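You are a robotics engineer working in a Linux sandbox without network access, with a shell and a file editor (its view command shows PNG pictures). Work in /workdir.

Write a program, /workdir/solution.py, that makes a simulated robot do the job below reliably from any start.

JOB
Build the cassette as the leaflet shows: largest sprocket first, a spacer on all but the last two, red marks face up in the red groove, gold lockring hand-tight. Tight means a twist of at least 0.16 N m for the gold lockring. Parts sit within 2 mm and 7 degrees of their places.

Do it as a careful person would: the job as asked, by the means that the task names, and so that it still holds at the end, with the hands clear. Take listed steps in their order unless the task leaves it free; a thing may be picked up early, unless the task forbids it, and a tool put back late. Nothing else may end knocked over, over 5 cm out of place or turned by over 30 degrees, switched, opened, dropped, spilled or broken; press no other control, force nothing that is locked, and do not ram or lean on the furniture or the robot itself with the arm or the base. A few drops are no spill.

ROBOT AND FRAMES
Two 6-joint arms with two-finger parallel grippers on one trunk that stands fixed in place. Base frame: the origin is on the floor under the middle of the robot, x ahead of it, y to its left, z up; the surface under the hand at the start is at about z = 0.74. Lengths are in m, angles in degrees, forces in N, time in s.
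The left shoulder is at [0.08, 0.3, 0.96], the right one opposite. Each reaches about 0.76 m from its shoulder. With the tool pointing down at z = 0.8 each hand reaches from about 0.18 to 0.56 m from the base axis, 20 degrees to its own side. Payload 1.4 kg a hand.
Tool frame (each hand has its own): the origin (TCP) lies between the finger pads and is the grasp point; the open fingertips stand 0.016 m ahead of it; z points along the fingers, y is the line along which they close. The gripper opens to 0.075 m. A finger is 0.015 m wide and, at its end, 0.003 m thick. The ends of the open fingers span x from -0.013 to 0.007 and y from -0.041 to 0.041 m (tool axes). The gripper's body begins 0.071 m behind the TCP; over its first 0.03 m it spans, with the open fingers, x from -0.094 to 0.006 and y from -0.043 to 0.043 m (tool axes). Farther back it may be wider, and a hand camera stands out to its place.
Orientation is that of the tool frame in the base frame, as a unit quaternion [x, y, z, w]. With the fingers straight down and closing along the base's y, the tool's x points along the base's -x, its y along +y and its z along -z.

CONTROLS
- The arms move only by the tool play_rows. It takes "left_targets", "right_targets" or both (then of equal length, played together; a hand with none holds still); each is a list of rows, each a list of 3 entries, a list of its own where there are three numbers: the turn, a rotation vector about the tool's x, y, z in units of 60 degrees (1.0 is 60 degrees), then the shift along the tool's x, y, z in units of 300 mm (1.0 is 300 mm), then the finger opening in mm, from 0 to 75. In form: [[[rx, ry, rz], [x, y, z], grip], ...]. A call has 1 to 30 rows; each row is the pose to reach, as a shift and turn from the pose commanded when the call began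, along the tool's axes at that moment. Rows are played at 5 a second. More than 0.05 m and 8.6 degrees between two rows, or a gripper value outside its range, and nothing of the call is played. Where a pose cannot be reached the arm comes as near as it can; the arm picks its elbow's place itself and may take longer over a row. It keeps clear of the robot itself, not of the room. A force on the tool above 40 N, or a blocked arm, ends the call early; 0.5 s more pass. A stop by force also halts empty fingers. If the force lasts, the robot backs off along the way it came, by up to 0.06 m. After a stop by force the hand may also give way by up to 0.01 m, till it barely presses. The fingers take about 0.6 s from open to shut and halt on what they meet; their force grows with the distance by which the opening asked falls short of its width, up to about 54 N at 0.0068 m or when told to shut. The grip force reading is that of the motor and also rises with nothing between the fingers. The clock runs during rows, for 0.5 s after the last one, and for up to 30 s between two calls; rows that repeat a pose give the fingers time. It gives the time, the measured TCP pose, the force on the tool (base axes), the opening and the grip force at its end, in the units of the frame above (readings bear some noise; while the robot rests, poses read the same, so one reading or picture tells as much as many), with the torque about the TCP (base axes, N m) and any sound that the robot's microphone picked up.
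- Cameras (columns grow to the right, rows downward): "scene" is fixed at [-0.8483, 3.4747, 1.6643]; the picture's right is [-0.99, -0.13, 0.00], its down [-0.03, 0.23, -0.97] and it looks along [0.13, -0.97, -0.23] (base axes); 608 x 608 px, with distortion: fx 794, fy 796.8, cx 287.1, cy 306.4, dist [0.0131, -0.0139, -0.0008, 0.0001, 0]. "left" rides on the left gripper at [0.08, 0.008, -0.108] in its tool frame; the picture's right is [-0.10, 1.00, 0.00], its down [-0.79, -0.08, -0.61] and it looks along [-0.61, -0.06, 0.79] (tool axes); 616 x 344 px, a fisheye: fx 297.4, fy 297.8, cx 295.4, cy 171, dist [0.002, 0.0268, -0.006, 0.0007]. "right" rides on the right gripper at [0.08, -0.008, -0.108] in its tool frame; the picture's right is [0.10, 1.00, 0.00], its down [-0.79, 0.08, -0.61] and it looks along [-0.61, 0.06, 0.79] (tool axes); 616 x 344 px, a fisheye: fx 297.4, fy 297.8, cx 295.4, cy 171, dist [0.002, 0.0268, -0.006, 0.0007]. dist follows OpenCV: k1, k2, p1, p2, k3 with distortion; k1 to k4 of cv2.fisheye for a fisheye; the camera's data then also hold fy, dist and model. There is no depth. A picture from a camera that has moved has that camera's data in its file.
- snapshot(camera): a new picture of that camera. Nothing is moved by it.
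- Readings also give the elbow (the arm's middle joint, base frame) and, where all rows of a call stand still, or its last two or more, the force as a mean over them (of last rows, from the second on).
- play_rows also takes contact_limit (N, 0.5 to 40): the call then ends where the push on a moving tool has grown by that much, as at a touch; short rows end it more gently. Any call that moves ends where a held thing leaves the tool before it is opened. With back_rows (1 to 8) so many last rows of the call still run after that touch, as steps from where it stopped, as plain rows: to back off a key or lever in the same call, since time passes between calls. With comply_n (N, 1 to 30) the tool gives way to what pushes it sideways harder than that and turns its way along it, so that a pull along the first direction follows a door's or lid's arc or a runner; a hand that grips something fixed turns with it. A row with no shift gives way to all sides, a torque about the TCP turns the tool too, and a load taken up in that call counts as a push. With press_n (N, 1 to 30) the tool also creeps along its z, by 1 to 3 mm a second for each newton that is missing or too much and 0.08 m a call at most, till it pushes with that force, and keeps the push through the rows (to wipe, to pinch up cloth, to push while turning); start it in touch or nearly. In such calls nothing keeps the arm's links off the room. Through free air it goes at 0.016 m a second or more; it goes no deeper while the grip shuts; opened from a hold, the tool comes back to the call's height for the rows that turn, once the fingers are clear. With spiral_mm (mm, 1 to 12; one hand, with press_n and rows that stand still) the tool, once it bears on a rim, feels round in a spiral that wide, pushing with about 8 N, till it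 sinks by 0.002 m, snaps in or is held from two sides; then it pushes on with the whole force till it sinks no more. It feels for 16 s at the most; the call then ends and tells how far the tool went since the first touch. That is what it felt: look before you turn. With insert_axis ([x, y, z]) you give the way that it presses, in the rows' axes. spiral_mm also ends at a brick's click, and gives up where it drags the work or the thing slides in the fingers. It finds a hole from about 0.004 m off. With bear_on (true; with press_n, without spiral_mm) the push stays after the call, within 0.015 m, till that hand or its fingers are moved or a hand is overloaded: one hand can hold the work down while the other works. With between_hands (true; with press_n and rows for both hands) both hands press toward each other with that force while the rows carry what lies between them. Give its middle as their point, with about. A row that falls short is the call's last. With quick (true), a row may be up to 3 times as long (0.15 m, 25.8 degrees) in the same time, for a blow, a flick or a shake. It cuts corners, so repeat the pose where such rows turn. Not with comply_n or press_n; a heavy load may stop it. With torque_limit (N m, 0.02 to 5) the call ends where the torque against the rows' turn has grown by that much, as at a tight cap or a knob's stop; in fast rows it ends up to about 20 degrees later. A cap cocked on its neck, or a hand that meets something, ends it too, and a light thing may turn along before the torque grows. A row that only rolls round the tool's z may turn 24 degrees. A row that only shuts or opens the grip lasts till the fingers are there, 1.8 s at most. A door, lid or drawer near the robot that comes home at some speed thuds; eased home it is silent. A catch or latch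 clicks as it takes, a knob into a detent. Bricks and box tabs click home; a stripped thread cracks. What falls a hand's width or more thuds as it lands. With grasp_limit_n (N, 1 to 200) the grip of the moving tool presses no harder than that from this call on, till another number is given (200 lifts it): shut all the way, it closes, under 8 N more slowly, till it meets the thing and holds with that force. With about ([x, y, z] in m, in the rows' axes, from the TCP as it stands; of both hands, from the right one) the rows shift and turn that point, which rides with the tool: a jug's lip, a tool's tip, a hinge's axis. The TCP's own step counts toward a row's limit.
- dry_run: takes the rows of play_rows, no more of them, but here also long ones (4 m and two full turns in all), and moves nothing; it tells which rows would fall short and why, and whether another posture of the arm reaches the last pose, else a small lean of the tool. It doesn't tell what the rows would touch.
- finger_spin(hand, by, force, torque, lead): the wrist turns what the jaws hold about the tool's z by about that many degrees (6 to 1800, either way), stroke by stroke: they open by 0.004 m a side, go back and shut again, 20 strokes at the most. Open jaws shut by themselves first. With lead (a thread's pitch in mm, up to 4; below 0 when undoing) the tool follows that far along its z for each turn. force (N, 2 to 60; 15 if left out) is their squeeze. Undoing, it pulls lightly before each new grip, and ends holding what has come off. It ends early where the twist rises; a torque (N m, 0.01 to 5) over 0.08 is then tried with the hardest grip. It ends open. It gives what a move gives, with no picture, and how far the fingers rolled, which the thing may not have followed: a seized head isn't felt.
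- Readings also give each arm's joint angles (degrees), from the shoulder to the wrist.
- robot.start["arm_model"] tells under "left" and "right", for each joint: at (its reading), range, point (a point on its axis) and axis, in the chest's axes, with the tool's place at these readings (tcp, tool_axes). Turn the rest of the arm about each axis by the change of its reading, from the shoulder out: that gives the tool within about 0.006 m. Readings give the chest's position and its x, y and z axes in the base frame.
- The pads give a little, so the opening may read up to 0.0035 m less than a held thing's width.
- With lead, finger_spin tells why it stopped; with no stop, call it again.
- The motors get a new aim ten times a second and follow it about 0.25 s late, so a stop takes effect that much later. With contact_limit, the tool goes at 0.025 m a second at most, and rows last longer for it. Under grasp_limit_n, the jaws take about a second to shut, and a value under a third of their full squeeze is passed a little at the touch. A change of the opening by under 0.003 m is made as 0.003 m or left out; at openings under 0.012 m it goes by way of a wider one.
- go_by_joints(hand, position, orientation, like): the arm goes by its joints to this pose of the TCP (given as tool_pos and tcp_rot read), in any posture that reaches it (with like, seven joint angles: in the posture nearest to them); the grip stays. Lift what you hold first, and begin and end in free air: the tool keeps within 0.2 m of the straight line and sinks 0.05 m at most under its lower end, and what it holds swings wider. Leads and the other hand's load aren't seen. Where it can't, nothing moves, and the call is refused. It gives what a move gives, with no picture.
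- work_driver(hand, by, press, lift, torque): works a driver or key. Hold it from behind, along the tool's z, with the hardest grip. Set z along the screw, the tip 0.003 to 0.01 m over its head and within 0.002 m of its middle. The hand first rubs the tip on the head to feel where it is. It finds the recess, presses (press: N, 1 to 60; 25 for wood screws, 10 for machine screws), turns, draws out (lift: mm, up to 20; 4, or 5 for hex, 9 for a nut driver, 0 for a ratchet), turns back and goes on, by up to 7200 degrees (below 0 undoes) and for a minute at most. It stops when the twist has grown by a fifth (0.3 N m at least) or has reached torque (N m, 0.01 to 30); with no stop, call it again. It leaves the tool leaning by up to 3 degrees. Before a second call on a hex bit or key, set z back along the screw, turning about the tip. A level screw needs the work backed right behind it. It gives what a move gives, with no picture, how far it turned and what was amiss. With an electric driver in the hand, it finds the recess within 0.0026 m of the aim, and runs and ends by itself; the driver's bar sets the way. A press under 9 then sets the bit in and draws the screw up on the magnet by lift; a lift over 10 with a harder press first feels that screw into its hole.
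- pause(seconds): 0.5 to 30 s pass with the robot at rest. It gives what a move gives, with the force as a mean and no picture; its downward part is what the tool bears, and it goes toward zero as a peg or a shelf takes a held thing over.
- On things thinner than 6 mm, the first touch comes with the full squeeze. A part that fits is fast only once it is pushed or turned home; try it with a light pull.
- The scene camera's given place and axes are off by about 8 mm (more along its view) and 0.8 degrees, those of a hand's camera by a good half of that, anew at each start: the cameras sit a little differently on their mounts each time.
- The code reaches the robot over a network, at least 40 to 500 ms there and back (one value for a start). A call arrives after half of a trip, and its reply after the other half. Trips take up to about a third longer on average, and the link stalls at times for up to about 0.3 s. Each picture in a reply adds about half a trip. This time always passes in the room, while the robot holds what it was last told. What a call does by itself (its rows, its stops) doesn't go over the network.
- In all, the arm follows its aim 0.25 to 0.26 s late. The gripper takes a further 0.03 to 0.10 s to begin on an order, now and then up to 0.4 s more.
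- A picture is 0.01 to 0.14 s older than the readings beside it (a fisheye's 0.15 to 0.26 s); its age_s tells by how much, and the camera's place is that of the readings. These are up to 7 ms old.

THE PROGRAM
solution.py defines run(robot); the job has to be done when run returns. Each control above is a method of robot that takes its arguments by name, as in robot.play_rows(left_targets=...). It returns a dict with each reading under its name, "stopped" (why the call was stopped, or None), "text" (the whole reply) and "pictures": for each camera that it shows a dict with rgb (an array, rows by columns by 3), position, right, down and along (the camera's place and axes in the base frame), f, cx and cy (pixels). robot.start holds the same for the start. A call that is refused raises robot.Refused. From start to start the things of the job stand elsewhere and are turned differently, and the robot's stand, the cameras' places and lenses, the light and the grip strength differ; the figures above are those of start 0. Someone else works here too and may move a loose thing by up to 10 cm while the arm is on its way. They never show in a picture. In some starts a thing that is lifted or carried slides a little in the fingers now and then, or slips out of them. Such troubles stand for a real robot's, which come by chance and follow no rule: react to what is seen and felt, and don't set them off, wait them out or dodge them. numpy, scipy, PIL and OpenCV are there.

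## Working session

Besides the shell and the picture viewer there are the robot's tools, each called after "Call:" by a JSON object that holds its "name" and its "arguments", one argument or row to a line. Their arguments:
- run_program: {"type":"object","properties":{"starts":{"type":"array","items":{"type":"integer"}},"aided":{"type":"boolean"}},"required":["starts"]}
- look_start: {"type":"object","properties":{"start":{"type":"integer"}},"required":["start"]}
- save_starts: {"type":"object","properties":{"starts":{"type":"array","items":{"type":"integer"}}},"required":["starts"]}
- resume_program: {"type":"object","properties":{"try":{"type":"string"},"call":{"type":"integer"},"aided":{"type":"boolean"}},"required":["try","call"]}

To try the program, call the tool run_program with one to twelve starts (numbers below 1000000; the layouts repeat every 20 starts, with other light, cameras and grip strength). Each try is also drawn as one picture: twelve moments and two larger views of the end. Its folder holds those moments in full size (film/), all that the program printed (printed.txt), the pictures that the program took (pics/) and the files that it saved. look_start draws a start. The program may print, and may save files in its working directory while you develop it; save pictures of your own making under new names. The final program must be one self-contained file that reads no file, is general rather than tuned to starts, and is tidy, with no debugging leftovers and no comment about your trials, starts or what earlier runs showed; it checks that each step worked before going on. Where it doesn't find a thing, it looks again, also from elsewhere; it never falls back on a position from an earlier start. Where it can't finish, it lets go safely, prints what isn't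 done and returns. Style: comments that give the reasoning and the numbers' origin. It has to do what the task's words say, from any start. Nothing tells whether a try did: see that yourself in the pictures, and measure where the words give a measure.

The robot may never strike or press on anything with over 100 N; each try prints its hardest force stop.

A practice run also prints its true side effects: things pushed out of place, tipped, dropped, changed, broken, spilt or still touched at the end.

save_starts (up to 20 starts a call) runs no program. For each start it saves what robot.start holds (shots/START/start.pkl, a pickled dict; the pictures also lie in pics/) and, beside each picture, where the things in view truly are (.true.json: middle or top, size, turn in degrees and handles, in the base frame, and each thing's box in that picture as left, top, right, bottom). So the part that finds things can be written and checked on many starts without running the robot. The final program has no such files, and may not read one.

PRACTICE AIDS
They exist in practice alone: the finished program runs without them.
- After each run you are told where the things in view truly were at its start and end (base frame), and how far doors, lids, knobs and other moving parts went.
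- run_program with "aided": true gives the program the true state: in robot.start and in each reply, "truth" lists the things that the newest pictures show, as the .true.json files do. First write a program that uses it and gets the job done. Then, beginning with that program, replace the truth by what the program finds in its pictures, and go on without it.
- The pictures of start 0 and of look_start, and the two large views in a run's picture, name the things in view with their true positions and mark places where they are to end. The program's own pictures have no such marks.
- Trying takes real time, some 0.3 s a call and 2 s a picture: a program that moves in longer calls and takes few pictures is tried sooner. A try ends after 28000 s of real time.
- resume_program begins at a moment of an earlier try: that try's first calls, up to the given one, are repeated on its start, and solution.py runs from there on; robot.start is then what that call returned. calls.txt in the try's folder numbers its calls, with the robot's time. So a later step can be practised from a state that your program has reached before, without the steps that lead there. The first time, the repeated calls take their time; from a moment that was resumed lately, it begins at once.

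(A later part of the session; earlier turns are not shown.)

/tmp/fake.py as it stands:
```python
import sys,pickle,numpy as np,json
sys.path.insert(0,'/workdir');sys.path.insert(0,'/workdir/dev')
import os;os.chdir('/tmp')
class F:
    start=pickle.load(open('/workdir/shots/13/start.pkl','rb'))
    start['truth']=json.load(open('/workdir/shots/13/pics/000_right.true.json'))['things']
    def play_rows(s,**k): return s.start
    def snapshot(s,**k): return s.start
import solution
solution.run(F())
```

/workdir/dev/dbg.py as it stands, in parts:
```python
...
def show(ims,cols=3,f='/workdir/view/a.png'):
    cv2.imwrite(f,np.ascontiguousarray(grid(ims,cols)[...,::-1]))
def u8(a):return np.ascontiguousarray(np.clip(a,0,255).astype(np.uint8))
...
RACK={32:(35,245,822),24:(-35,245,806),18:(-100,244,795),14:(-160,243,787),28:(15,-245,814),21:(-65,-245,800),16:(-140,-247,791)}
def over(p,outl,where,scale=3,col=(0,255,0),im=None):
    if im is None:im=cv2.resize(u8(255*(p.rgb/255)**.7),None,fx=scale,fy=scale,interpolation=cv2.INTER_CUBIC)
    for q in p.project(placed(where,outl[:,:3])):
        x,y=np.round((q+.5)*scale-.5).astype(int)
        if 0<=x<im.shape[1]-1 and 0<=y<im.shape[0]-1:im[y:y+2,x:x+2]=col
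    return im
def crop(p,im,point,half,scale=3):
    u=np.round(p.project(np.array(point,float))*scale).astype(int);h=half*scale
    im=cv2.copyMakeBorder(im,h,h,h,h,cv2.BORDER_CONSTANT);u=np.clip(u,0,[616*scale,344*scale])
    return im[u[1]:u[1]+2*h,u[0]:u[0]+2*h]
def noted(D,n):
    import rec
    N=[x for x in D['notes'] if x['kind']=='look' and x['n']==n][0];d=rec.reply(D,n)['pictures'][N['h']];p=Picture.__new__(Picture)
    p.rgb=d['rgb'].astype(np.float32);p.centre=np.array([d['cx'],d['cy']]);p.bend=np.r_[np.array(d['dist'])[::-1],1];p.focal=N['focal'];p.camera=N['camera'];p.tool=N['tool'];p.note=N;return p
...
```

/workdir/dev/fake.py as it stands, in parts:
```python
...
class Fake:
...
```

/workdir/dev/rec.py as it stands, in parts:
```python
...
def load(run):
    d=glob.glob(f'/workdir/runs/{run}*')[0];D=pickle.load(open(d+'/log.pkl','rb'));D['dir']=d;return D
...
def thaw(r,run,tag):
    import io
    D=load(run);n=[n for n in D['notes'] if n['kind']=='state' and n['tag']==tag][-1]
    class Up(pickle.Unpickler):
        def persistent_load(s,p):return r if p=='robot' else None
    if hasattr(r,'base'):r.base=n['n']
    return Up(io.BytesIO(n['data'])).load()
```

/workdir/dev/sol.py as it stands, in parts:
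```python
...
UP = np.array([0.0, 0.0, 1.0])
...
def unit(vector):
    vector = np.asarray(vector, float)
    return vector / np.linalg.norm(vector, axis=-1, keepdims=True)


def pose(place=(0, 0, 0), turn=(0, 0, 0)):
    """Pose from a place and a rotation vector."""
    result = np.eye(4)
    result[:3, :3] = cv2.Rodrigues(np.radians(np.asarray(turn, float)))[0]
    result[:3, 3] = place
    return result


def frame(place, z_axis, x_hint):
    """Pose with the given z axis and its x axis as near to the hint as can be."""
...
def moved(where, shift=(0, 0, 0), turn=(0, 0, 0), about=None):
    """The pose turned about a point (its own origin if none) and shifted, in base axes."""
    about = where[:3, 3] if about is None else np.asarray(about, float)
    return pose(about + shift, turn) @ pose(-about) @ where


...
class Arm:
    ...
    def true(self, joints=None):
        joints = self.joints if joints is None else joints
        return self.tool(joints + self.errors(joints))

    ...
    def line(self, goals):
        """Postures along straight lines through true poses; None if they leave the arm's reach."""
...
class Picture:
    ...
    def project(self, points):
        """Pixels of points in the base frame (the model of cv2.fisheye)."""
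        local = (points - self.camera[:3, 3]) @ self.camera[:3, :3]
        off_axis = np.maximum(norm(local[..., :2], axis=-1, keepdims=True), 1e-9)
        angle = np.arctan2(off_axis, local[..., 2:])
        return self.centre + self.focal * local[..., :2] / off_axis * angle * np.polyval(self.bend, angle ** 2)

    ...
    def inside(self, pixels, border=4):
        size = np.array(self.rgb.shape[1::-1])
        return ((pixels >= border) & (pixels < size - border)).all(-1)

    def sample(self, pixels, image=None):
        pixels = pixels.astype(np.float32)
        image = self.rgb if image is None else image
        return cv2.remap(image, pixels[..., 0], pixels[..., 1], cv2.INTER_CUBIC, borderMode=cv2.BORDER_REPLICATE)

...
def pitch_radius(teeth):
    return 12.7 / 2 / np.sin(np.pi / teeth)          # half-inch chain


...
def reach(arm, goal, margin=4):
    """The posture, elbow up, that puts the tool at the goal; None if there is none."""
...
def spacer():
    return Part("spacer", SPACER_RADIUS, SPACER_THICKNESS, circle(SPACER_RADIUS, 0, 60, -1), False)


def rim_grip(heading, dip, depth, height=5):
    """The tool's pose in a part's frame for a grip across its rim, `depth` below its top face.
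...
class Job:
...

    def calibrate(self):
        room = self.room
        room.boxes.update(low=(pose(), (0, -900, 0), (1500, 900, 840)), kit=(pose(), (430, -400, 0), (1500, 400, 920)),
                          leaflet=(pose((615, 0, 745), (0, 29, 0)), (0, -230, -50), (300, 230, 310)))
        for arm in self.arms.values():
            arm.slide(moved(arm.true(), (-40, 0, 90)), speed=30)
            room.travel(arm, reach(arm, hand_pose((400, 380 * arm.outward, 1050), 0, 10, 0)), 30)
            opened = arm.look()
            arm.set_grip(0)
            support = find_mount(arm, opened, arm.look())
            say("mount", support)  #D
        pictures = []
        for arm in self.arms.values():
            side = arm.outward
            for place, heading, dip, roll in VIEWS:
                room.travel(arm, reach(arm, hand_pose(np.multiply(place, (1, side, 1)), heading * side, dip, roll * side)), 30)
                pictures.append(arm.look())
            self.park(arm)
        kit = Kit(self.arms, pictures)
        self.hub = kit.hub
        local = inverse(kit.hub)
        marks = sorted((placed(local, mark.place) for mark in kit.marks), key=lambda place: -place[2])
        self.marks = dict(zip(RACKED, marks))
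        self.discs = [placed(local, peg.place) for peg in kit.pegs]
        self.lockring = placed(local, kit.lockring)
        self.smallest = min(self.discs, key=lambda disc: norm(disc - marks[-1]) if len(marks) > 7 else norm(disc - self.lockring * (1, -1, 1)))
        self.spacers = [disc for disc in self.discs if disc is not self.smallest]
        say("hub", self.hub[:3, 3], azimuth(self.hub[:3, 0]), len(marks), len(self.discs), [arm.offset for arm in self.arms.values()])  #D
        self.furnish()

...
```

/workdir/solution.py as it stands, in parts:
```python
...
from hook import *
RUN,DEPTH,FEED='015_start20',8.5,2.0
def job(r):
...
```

```bash
cd /workdir; python - <<'E'
import sys;sys.path.insert(0,'/workdir/dev')
import rec,numpy as np
D=rec.load('018_start20')
for i,(n,k,r) in enumerate(D['log']):
    if n!='snapshot' and (i<9 or i>31):print(i+54,len(k.get('left_targets',[])),k.get('left_targets',[[0,0,0]])[-1][2],r['left_tool_pos'],r['left_joint angles'],r['left_contact_force'])
print(D['log'][-1][2]['text'])
E
```

```text
54 0 0 [0.3794, 0.38, 0.9986] [-18.9, -16.6, 0.0, 122.9, 30.7, 76.8, -13.9] [-0.1, 1.0, -0.5]
55 19 24.0 [0.55, 0.2642, 0.9453] [-1.1, 32.5, 0.0, 73.5, 55.4, 89.6, 88.6] [-1.5, 0.0, 0.4]
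57 16 24.0 [0.6335, 0.2639, 0.9136] [-0.8, 62.9, 0.0, 26.6, 72.5, 90.0, 88.8] [6.6, -0.5, 0.6]
58 6 24.0 [0.6321, 0.2639, 0.8978] [-0.8, 61.1, 0.0, 33.5, 67.9, 89.9, 88.8] [-2.0, 0.8, -0.9]
59 10 24.0 [0.6342, 0.2632, 0.8985] [-0.7, 60.6, 0.0, 34.6, 66.5, 90.0, 88.8] [1.8, -0.2, -0.7]
61 6 0.0 [0.6372, 0.2629, 0.9077] [-0.7, 59.2, 0.0, 35.7, 65.4, 89.9, 89.1] [0.9, 1.2, 1.6]
62 6 0.0 [0.6371, 0.2629, 0.9077] [-0.7, 59.2, 0.0, 35.7, 65.4, 89.9, 89.1] [0.8, -0.3, 1.9]
86 6 0.0 [0.6372, 0.2626, 0.9073] [-0.7, 59.3, 0.0, 35.6, 65.4, 89.9, 89.1] [-0.4, -0.4, -0.1]
87 6 14.0 [0.6402, 0.2629, 0.9107] [-0.7, 59.3, 0.0, 35.0, 65.1, 89.9, 89.1] [-1.5, -0.2, 0.4]
88 7 14.0 [0.6331, 0.2633, 0.9468] [-0.8, 60.2, 0.0, 24.9, 74.2, 89.9, 89.2] [-4.6, -0.1, 0.2]
89 6 0.0 [0.6325, 0.2635, 0.9433] [-0.8, 61.2, 0.0, 23.5, 75.1, 89.9, 88.9] [1.5, -0.1, -0.2]
90 6 0.0 [0.6325, 0.2635, 0.9433] [-0.8, 61.2, 0.0, 23.5, 75.1, 89.9, 88.9] [0.1, 0.4, -0.5]
91 6 0.0 [0.6324, 0.2635, 0.9433] [-0.8, 61.2, 0.0, 23.6, 75.1, 89.9, 88.9] [1.2, -0.6, 0.4]
92 6 14.0 [0.6319, 0.2631, 0.9409] [-0.8, 61.4, 0.0, 23.7, 75.1, 89.9, 88.9] [2.1, 0.9, 0.1]
93 6 1.0 [0.631, 0.2633, 0.9401] [-0.8, 61.0, 0.0, 24.6, 74.8, 89.9, 88.9] [1.0, -0.1, -0.6]
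94 6 14.0 [0.6331, 0.2635, 0.9467] [-0.8, 61.9, 0.0, 21.6, 76.0, 89.9, 88.9] [-1.4, 0.8, 0.0]
95 6 0.5 [0.6285, 0.2629, 0.9308] [-0.7, 61.7, 0.0, 25.0, 75.0, 89.9, 88.9] [4.8, -0.7, 0.2]
96 6 14.0 [0.6305, 0.263, 0.9387] [-0.7, 61.0, 0.0, 24.8, 74.7, 89.9, 88.9] [-3.0, -0.7, -0.2]
97 6 0.0 [0.6316, 0.2631, 0.9399] [-0.7, 60.9, 0.0, 25.0, 74.4, 89.9, 88.9] [0.4, -0.4, 0.0]
98 6 14.0 [0.6331, 0.263, 0.9473] [-0.7, 60.7, 0.0, 23.9, 74.7, 89.9, 88.9] [-0.9, -1.2, 0.1]
time: 210.2
left_tool_pos: [0.6331, 0.263, 0.9473]
left_tcp_rot: [-0.694, 0.698, -0.126, 0.128]
left_contact_force: [-0.9, -1.2, 0.1]
left_mean force: [-2.21, 0.05, -0.78]
left_ft_torque: [0.02, -0.04, -0.01]
left_opening: 0.0141
left_finger_force: 0.0
left_joint angles: [-0.7, 60.7, 0.0, 23.9, 74.7, 89.9, 88.9]
left_elbow: [0.3098, 0.3028, 1.0889]
right_tool_pos: [0.3787, -0.3814, 0.9989]
right_tcp_rot: [0.001, 0.925, 0.0, 0.379]
right_contact_force: [-0.2, -0.2, -0.1]
right_mean force: [0.37, 0.02, -0.08]
right_ft_torque: [-0.02, -0.01, -0.01]
right_opening: 0.0
right_finger_force: 37.1
right_joint angles: [-19.2, -16.7, 0.0, 122.8, 30.9, 76.7, -13.9]
right_elbow: [0.007, -0.282, 1.2131]
left joints allow a turn about the tool's z of: [0.0, -20.0]
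chest position: [0.0001, -0.0001, 0.9601]
chest axes: [[1.0, 0.0, 0.0], [0.0, 1.0, 0.0], [0.0, 0.0, 1.0]]
```

```bash
cd /workdir; cat > /tmp/z.py <<'E'
import sys;sys.path.insert(0,'/workdir/dev')
from dbg import *;import rec
ims=[]
for run in('015_start20','015_start22','015_start23'):
    D=rec.load(run);N=[n for n in D['notes'] if n['kind']=='look' and n['tag']=='calibrate'][4:]
    class R:pass
    r=R();J=rec.thaw(r,run,'survey');acc=0;w=0
    t=np.arange(-500,500,1.6);X,Y=np.meshgrid(-np.arange(150,900,1.6)+1050,-t,indexing='ij');P=np.stack([X,Y,0*X+745],-1)
    for n in N:
        p=noted(D,n['n']);a=J.arms[n['h']];p.camera=a.true(n['q'])@a.mount
        uv=p.project(P);ray=unit(P-p.camera[:3,3]);ww=p.inside(uv)*(uv[...,1]<200)*(ray@p.camera[:3,2]>.3)*np.clip(-ray[...,2],0,1)**8*(abs(uv[...,0]-300)>60)
        acc=acc+p.sample(uv)*ww[...,None];w=w+ww
    im=u8(255*(np.clip(acc/(w[...,None]+1e-12),0,255)/255)**.7)
    for x in range(200,900,100):
        y=int((900-x)/1.6);cv2.line(im,(0,y),(20,y),(255,255,0));cv2.putText(im,str(x),(22,y+4),0,.4,(255,255,0))
    ims.append(im)
show(ims,3)
E
python /tmp/z.py
```

```text
(no output)
```

View /workdir/view/a.png

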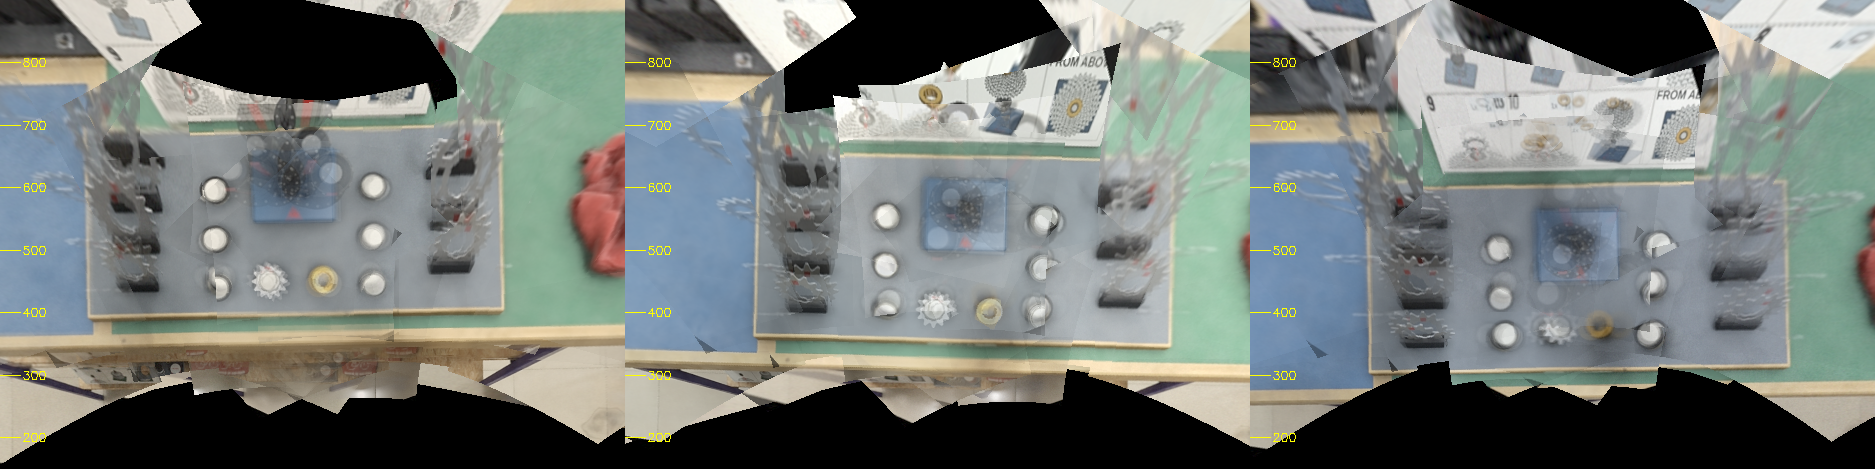

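View /workdir/runs/017_start20/film.png

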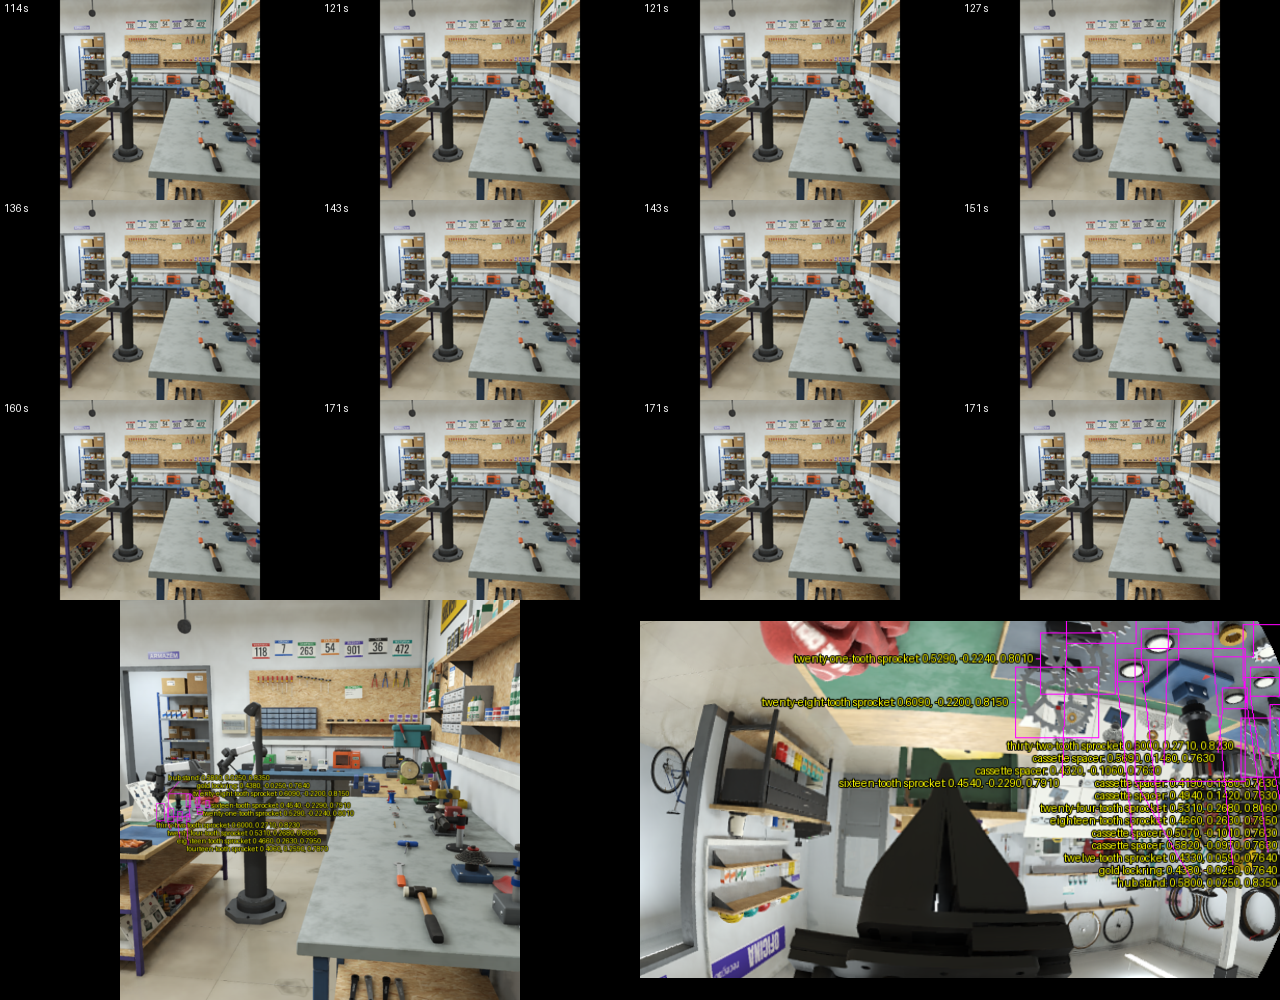

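```bash
cd /workdir
cat > /tmp/z.py <<'E'
import sys;sys.path.insert(0,'/workdir/dev')
from dbg import *;import rec
ims=[]
for run,ns in(('015_start21',(71,97,99,109)),('015_start23',None)):
    D=rec.load(run);F=[n for n in D['notes'] if n['kind']=='fit']
    for f in ([f for f in F if f['pic'] in ns] if ns else [F[i] for i in (0,2,3,4)]):
        p=noted(D,f['pic']);im=over(p,f['outline'][:0],f['where'],4);ims.append(crop(p,im,f['where'][:3,3],58,4))
show(ims,4)
E
python /tmp/z.py
```

```text
(no output)
```

View /workdir/view/a.png

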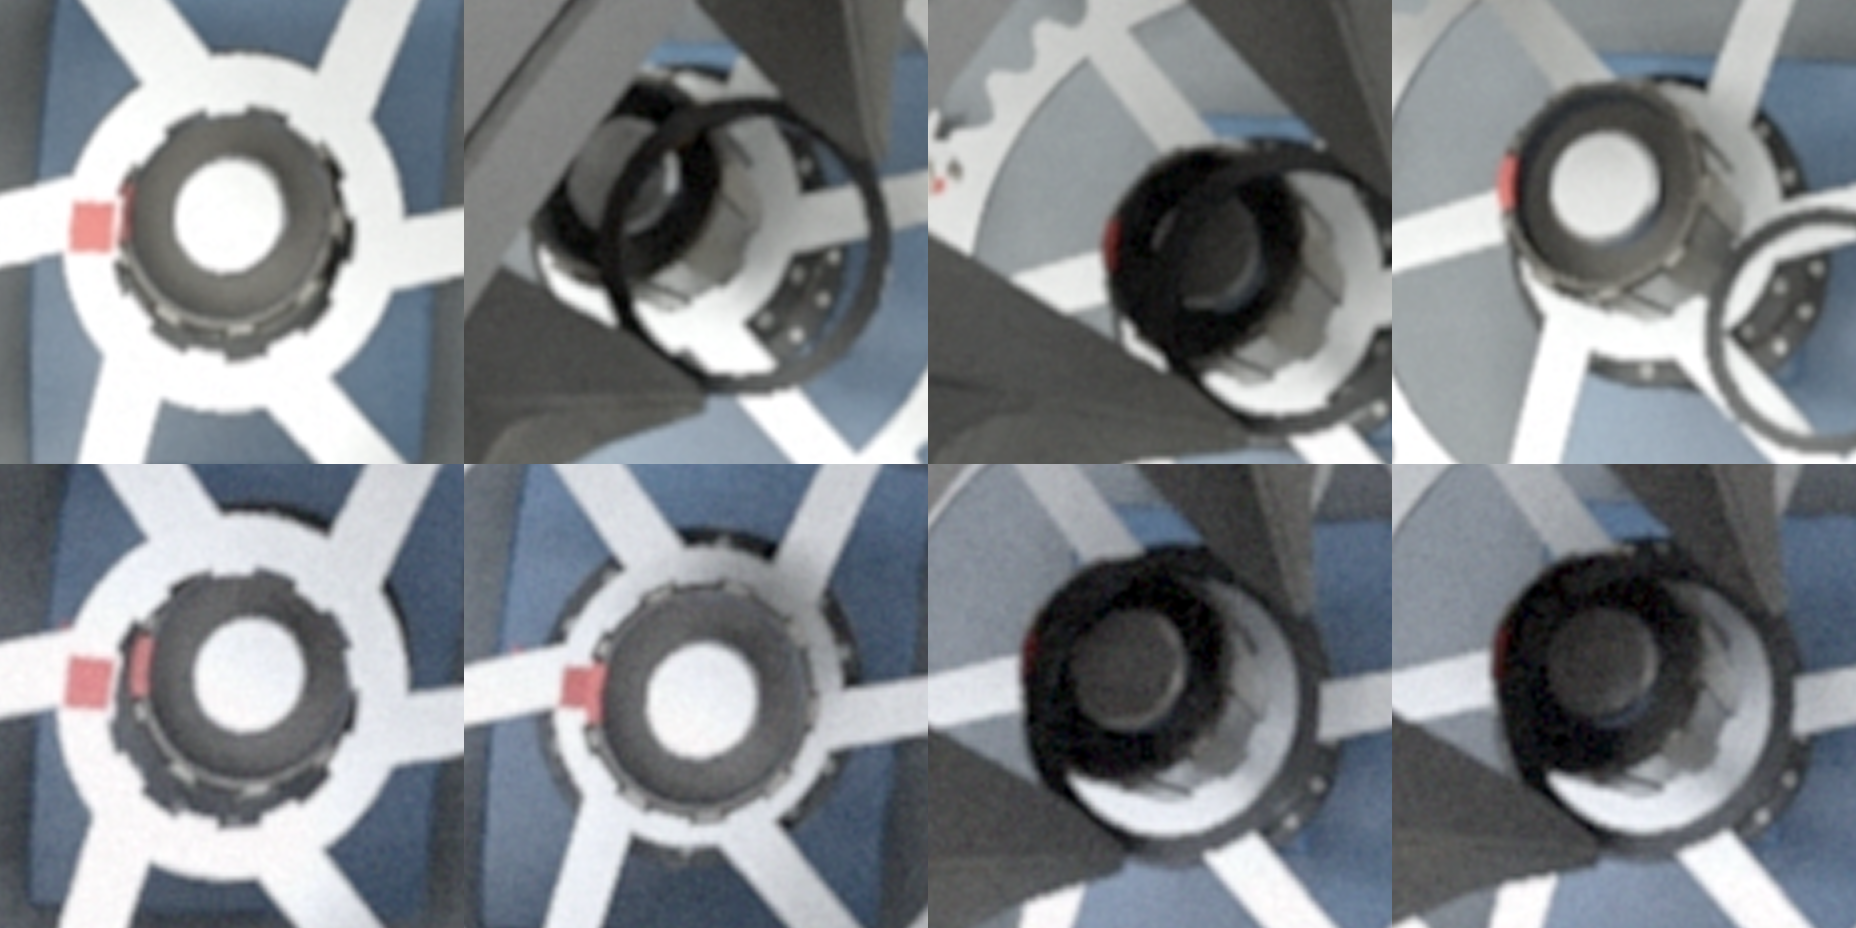

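```bash
cd /workdir; cat > /tmp/z.py <<'E'
import sys;sys.path[:0]=['/workdir','/workdir/dev']
from fake import *
from dbg import RACK
F=Fake(13);A=F.A
def q(arm,T,m=2.5):
    j=reach(arm,T,m);return j
for hy in(20,-30):
  for hx in(470,485,500,515,530,551):
    H=np.array([hx,hy,0.]);hub=pose(H+(0,0,919));out=[]
    for t in(32,28,14):
        x,y,z=RACK[t];arm=A['left' if y>0 else 'right'];R=pitch_radius(t)+2.5
        g=frame((-max(R-18,22)-16,0,-.9),(1,0,0),np.array([0,arm.outward,0.]));P=frame(H+(x,y,z),(-1,0,0),-UP)
        e=[q(arm,moved(P@g,r*UP)) for r in(0,25)]
        low=[r for r in range(-35,10) if q(arm,hub@pose((0,0,r))@g,2) is not None]
        out.append(f"{t}: elbow {[None if j is None else int(j[2]) for j in e]} low {low[0] if low else None}")
    for s,arm in A.items():
        d=[dip for dip in range(60,20,-1) if all(q(arm,hub@pose((0,0,r))@rim_grip(-30*arm.outward,dip,0),3) is not None for r in(-30,32))]
        j=q(arm,hub@rim_grip(-30*arm.outward,45,0))
        out.append(f"{s} dip {d[0] if d else None} el {None if j is None else int(j[2])}")
        for dip in (10,25,45):
            hs=[h for h in range(-120,121,5) if (lambda j:j is not None and j[2]>40)(q(arm,hub@pose((0,0,5))@rim_grip(h,dip,0),4))]
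            out.append(f"{dip}:{hs[0]}..{hs[-1]}" if hs else '-')
    print(hx,hy,' | '.join(out))
E
timeout 500 python /tmp/z.py
```

```text
470 20 32: elbow [68, 64] low -25 | 28: elbow [79, 75] low -35 | 14: elbow [134, 132] low -35 | left dip 60 el 101 | 10:-105..35 | 25:-110..40 | 45:-110..40 | right dip 60 el 93 | 10:-35..110 | 25:-35..110 | 45:-30..105
485 20 32: elbow [61, 56] low -33 | 28: elbow [73, 69] low -35 | 14: elbow [131, 128] low -35 | left dip 60 el 97 | 10:-105..40 | 25:-105..40 | 45:-105..35 | right dip 60 el 90 | 10:-35..105 | 25:-30..105 | 45:-25..100
500 20 32: elbow [53, 46] low -35 | 28: elbow [66, 62] low -35 | 14: elbow [127, 125] low -35 | left dip 60 el 93 | 10:-105..40 | 25:-105..40 | 45:-100..35 | right dip 60 el 86 | 10:-35..105 | 25:-30..105 | 45:-25..95
515 20 32: elbow [42, None] low -35 | 28: elbow [59, 53] low -35 | 14: elbow [124, 121] low -35 | left dip 60 el 89 | 10:-100..40 | 25:-100..35 | 45:-95..30 | right dip 60 el 82 | 10:-35..105 | 25:-30..100 | 45:-20..90
530 20 32: elbow [None, None] low -35 | 28: elbow [49, 43] low -35 | 14: elbow [120, 117] low -35 | left dip 60 el 85 | 10:-100..40 | 25:-100..35 | 45:-90..25 | right dip 59 el 77 | 10:-35..100 | 25:-30..95 | 45:-15..85
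551 20 32: elbow [None, None] low -35 | 28: elbow [30, None] low -35 | 14: elbow [114, 112] low -35 | left dip 60 el 79 | 10:-100..40 | 25:-95..35 | 45:-80..20 | right dip 55 el 70 | 10:-35..100 | 25:-25..95 | 45:-10..75
470 -30 32: elbow [68, 63] low -35 | 28: elbow [79, 75] low -19 | 14: elbow [134, 131] low -35 | left dip 60 el 91 | 10:-110..30 | 25:-110..30 | 45:-105..25 | right dip 60 el 102 | 10:-40..105 | 25:-40..110 | 45:-40..110
485 -30 32: elbow [60, 55] low -35 | 28: elbow [73, 69] low -28 | 14: elbow [130, 127] low -35 | left dip 60 el 88 | 10:-110..30 | 25:-105..30 | 45:-100..25 | right dip 60 el 99 | 10:-40..105 | 25:-40..105 | 45:-40..105
500 -30 32: elbow [52, 45] low -35 | 28: elbow [66, 62] low -35 | 14: elbow [126, 124] low -35 | left dip 60 el 84 | 10:-105..30 | 25:-105..30 | 45:-95..20 | right dip 60 el 95 | 10:-40..105 | 25:-40..105 | 45:-35..100
515 -30 32: elbow [41, None] low -35 | 28: elbow [59, 54] low -35 | 14: elbow [123, 120] low -35 | left dip 60 el 79 | 10:-105..30 | 25:-100..30 | 45:-90..15 | right dip 60 el 91 | 10:-40..100 | 25:-40..100 | 45:-35..95
530 -30 32: elbow [None, None] low -35 | 28: elbow [50, 43] low -35 | 14: elbow [119, 116] low -35 | left dip 58 el 75 | 10:-100..30 | 25:-95..25 | 45:-85..15 | right dip 60 el 87 | 10:-40..100 | 25:-40..100 | 45:-30..90
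551 -30 32: elbow [None, None] low -35 | 28: elbow [31, None] low -35 | 14: elbow [113, 111] low -35 | left dip 54 el 68 | 10:-100..30 | 25:-95..25 | 45:-75..5 | right dip 60 el 80 | 10:-40..95 | 25:-35..95 | 45:-25..80
```

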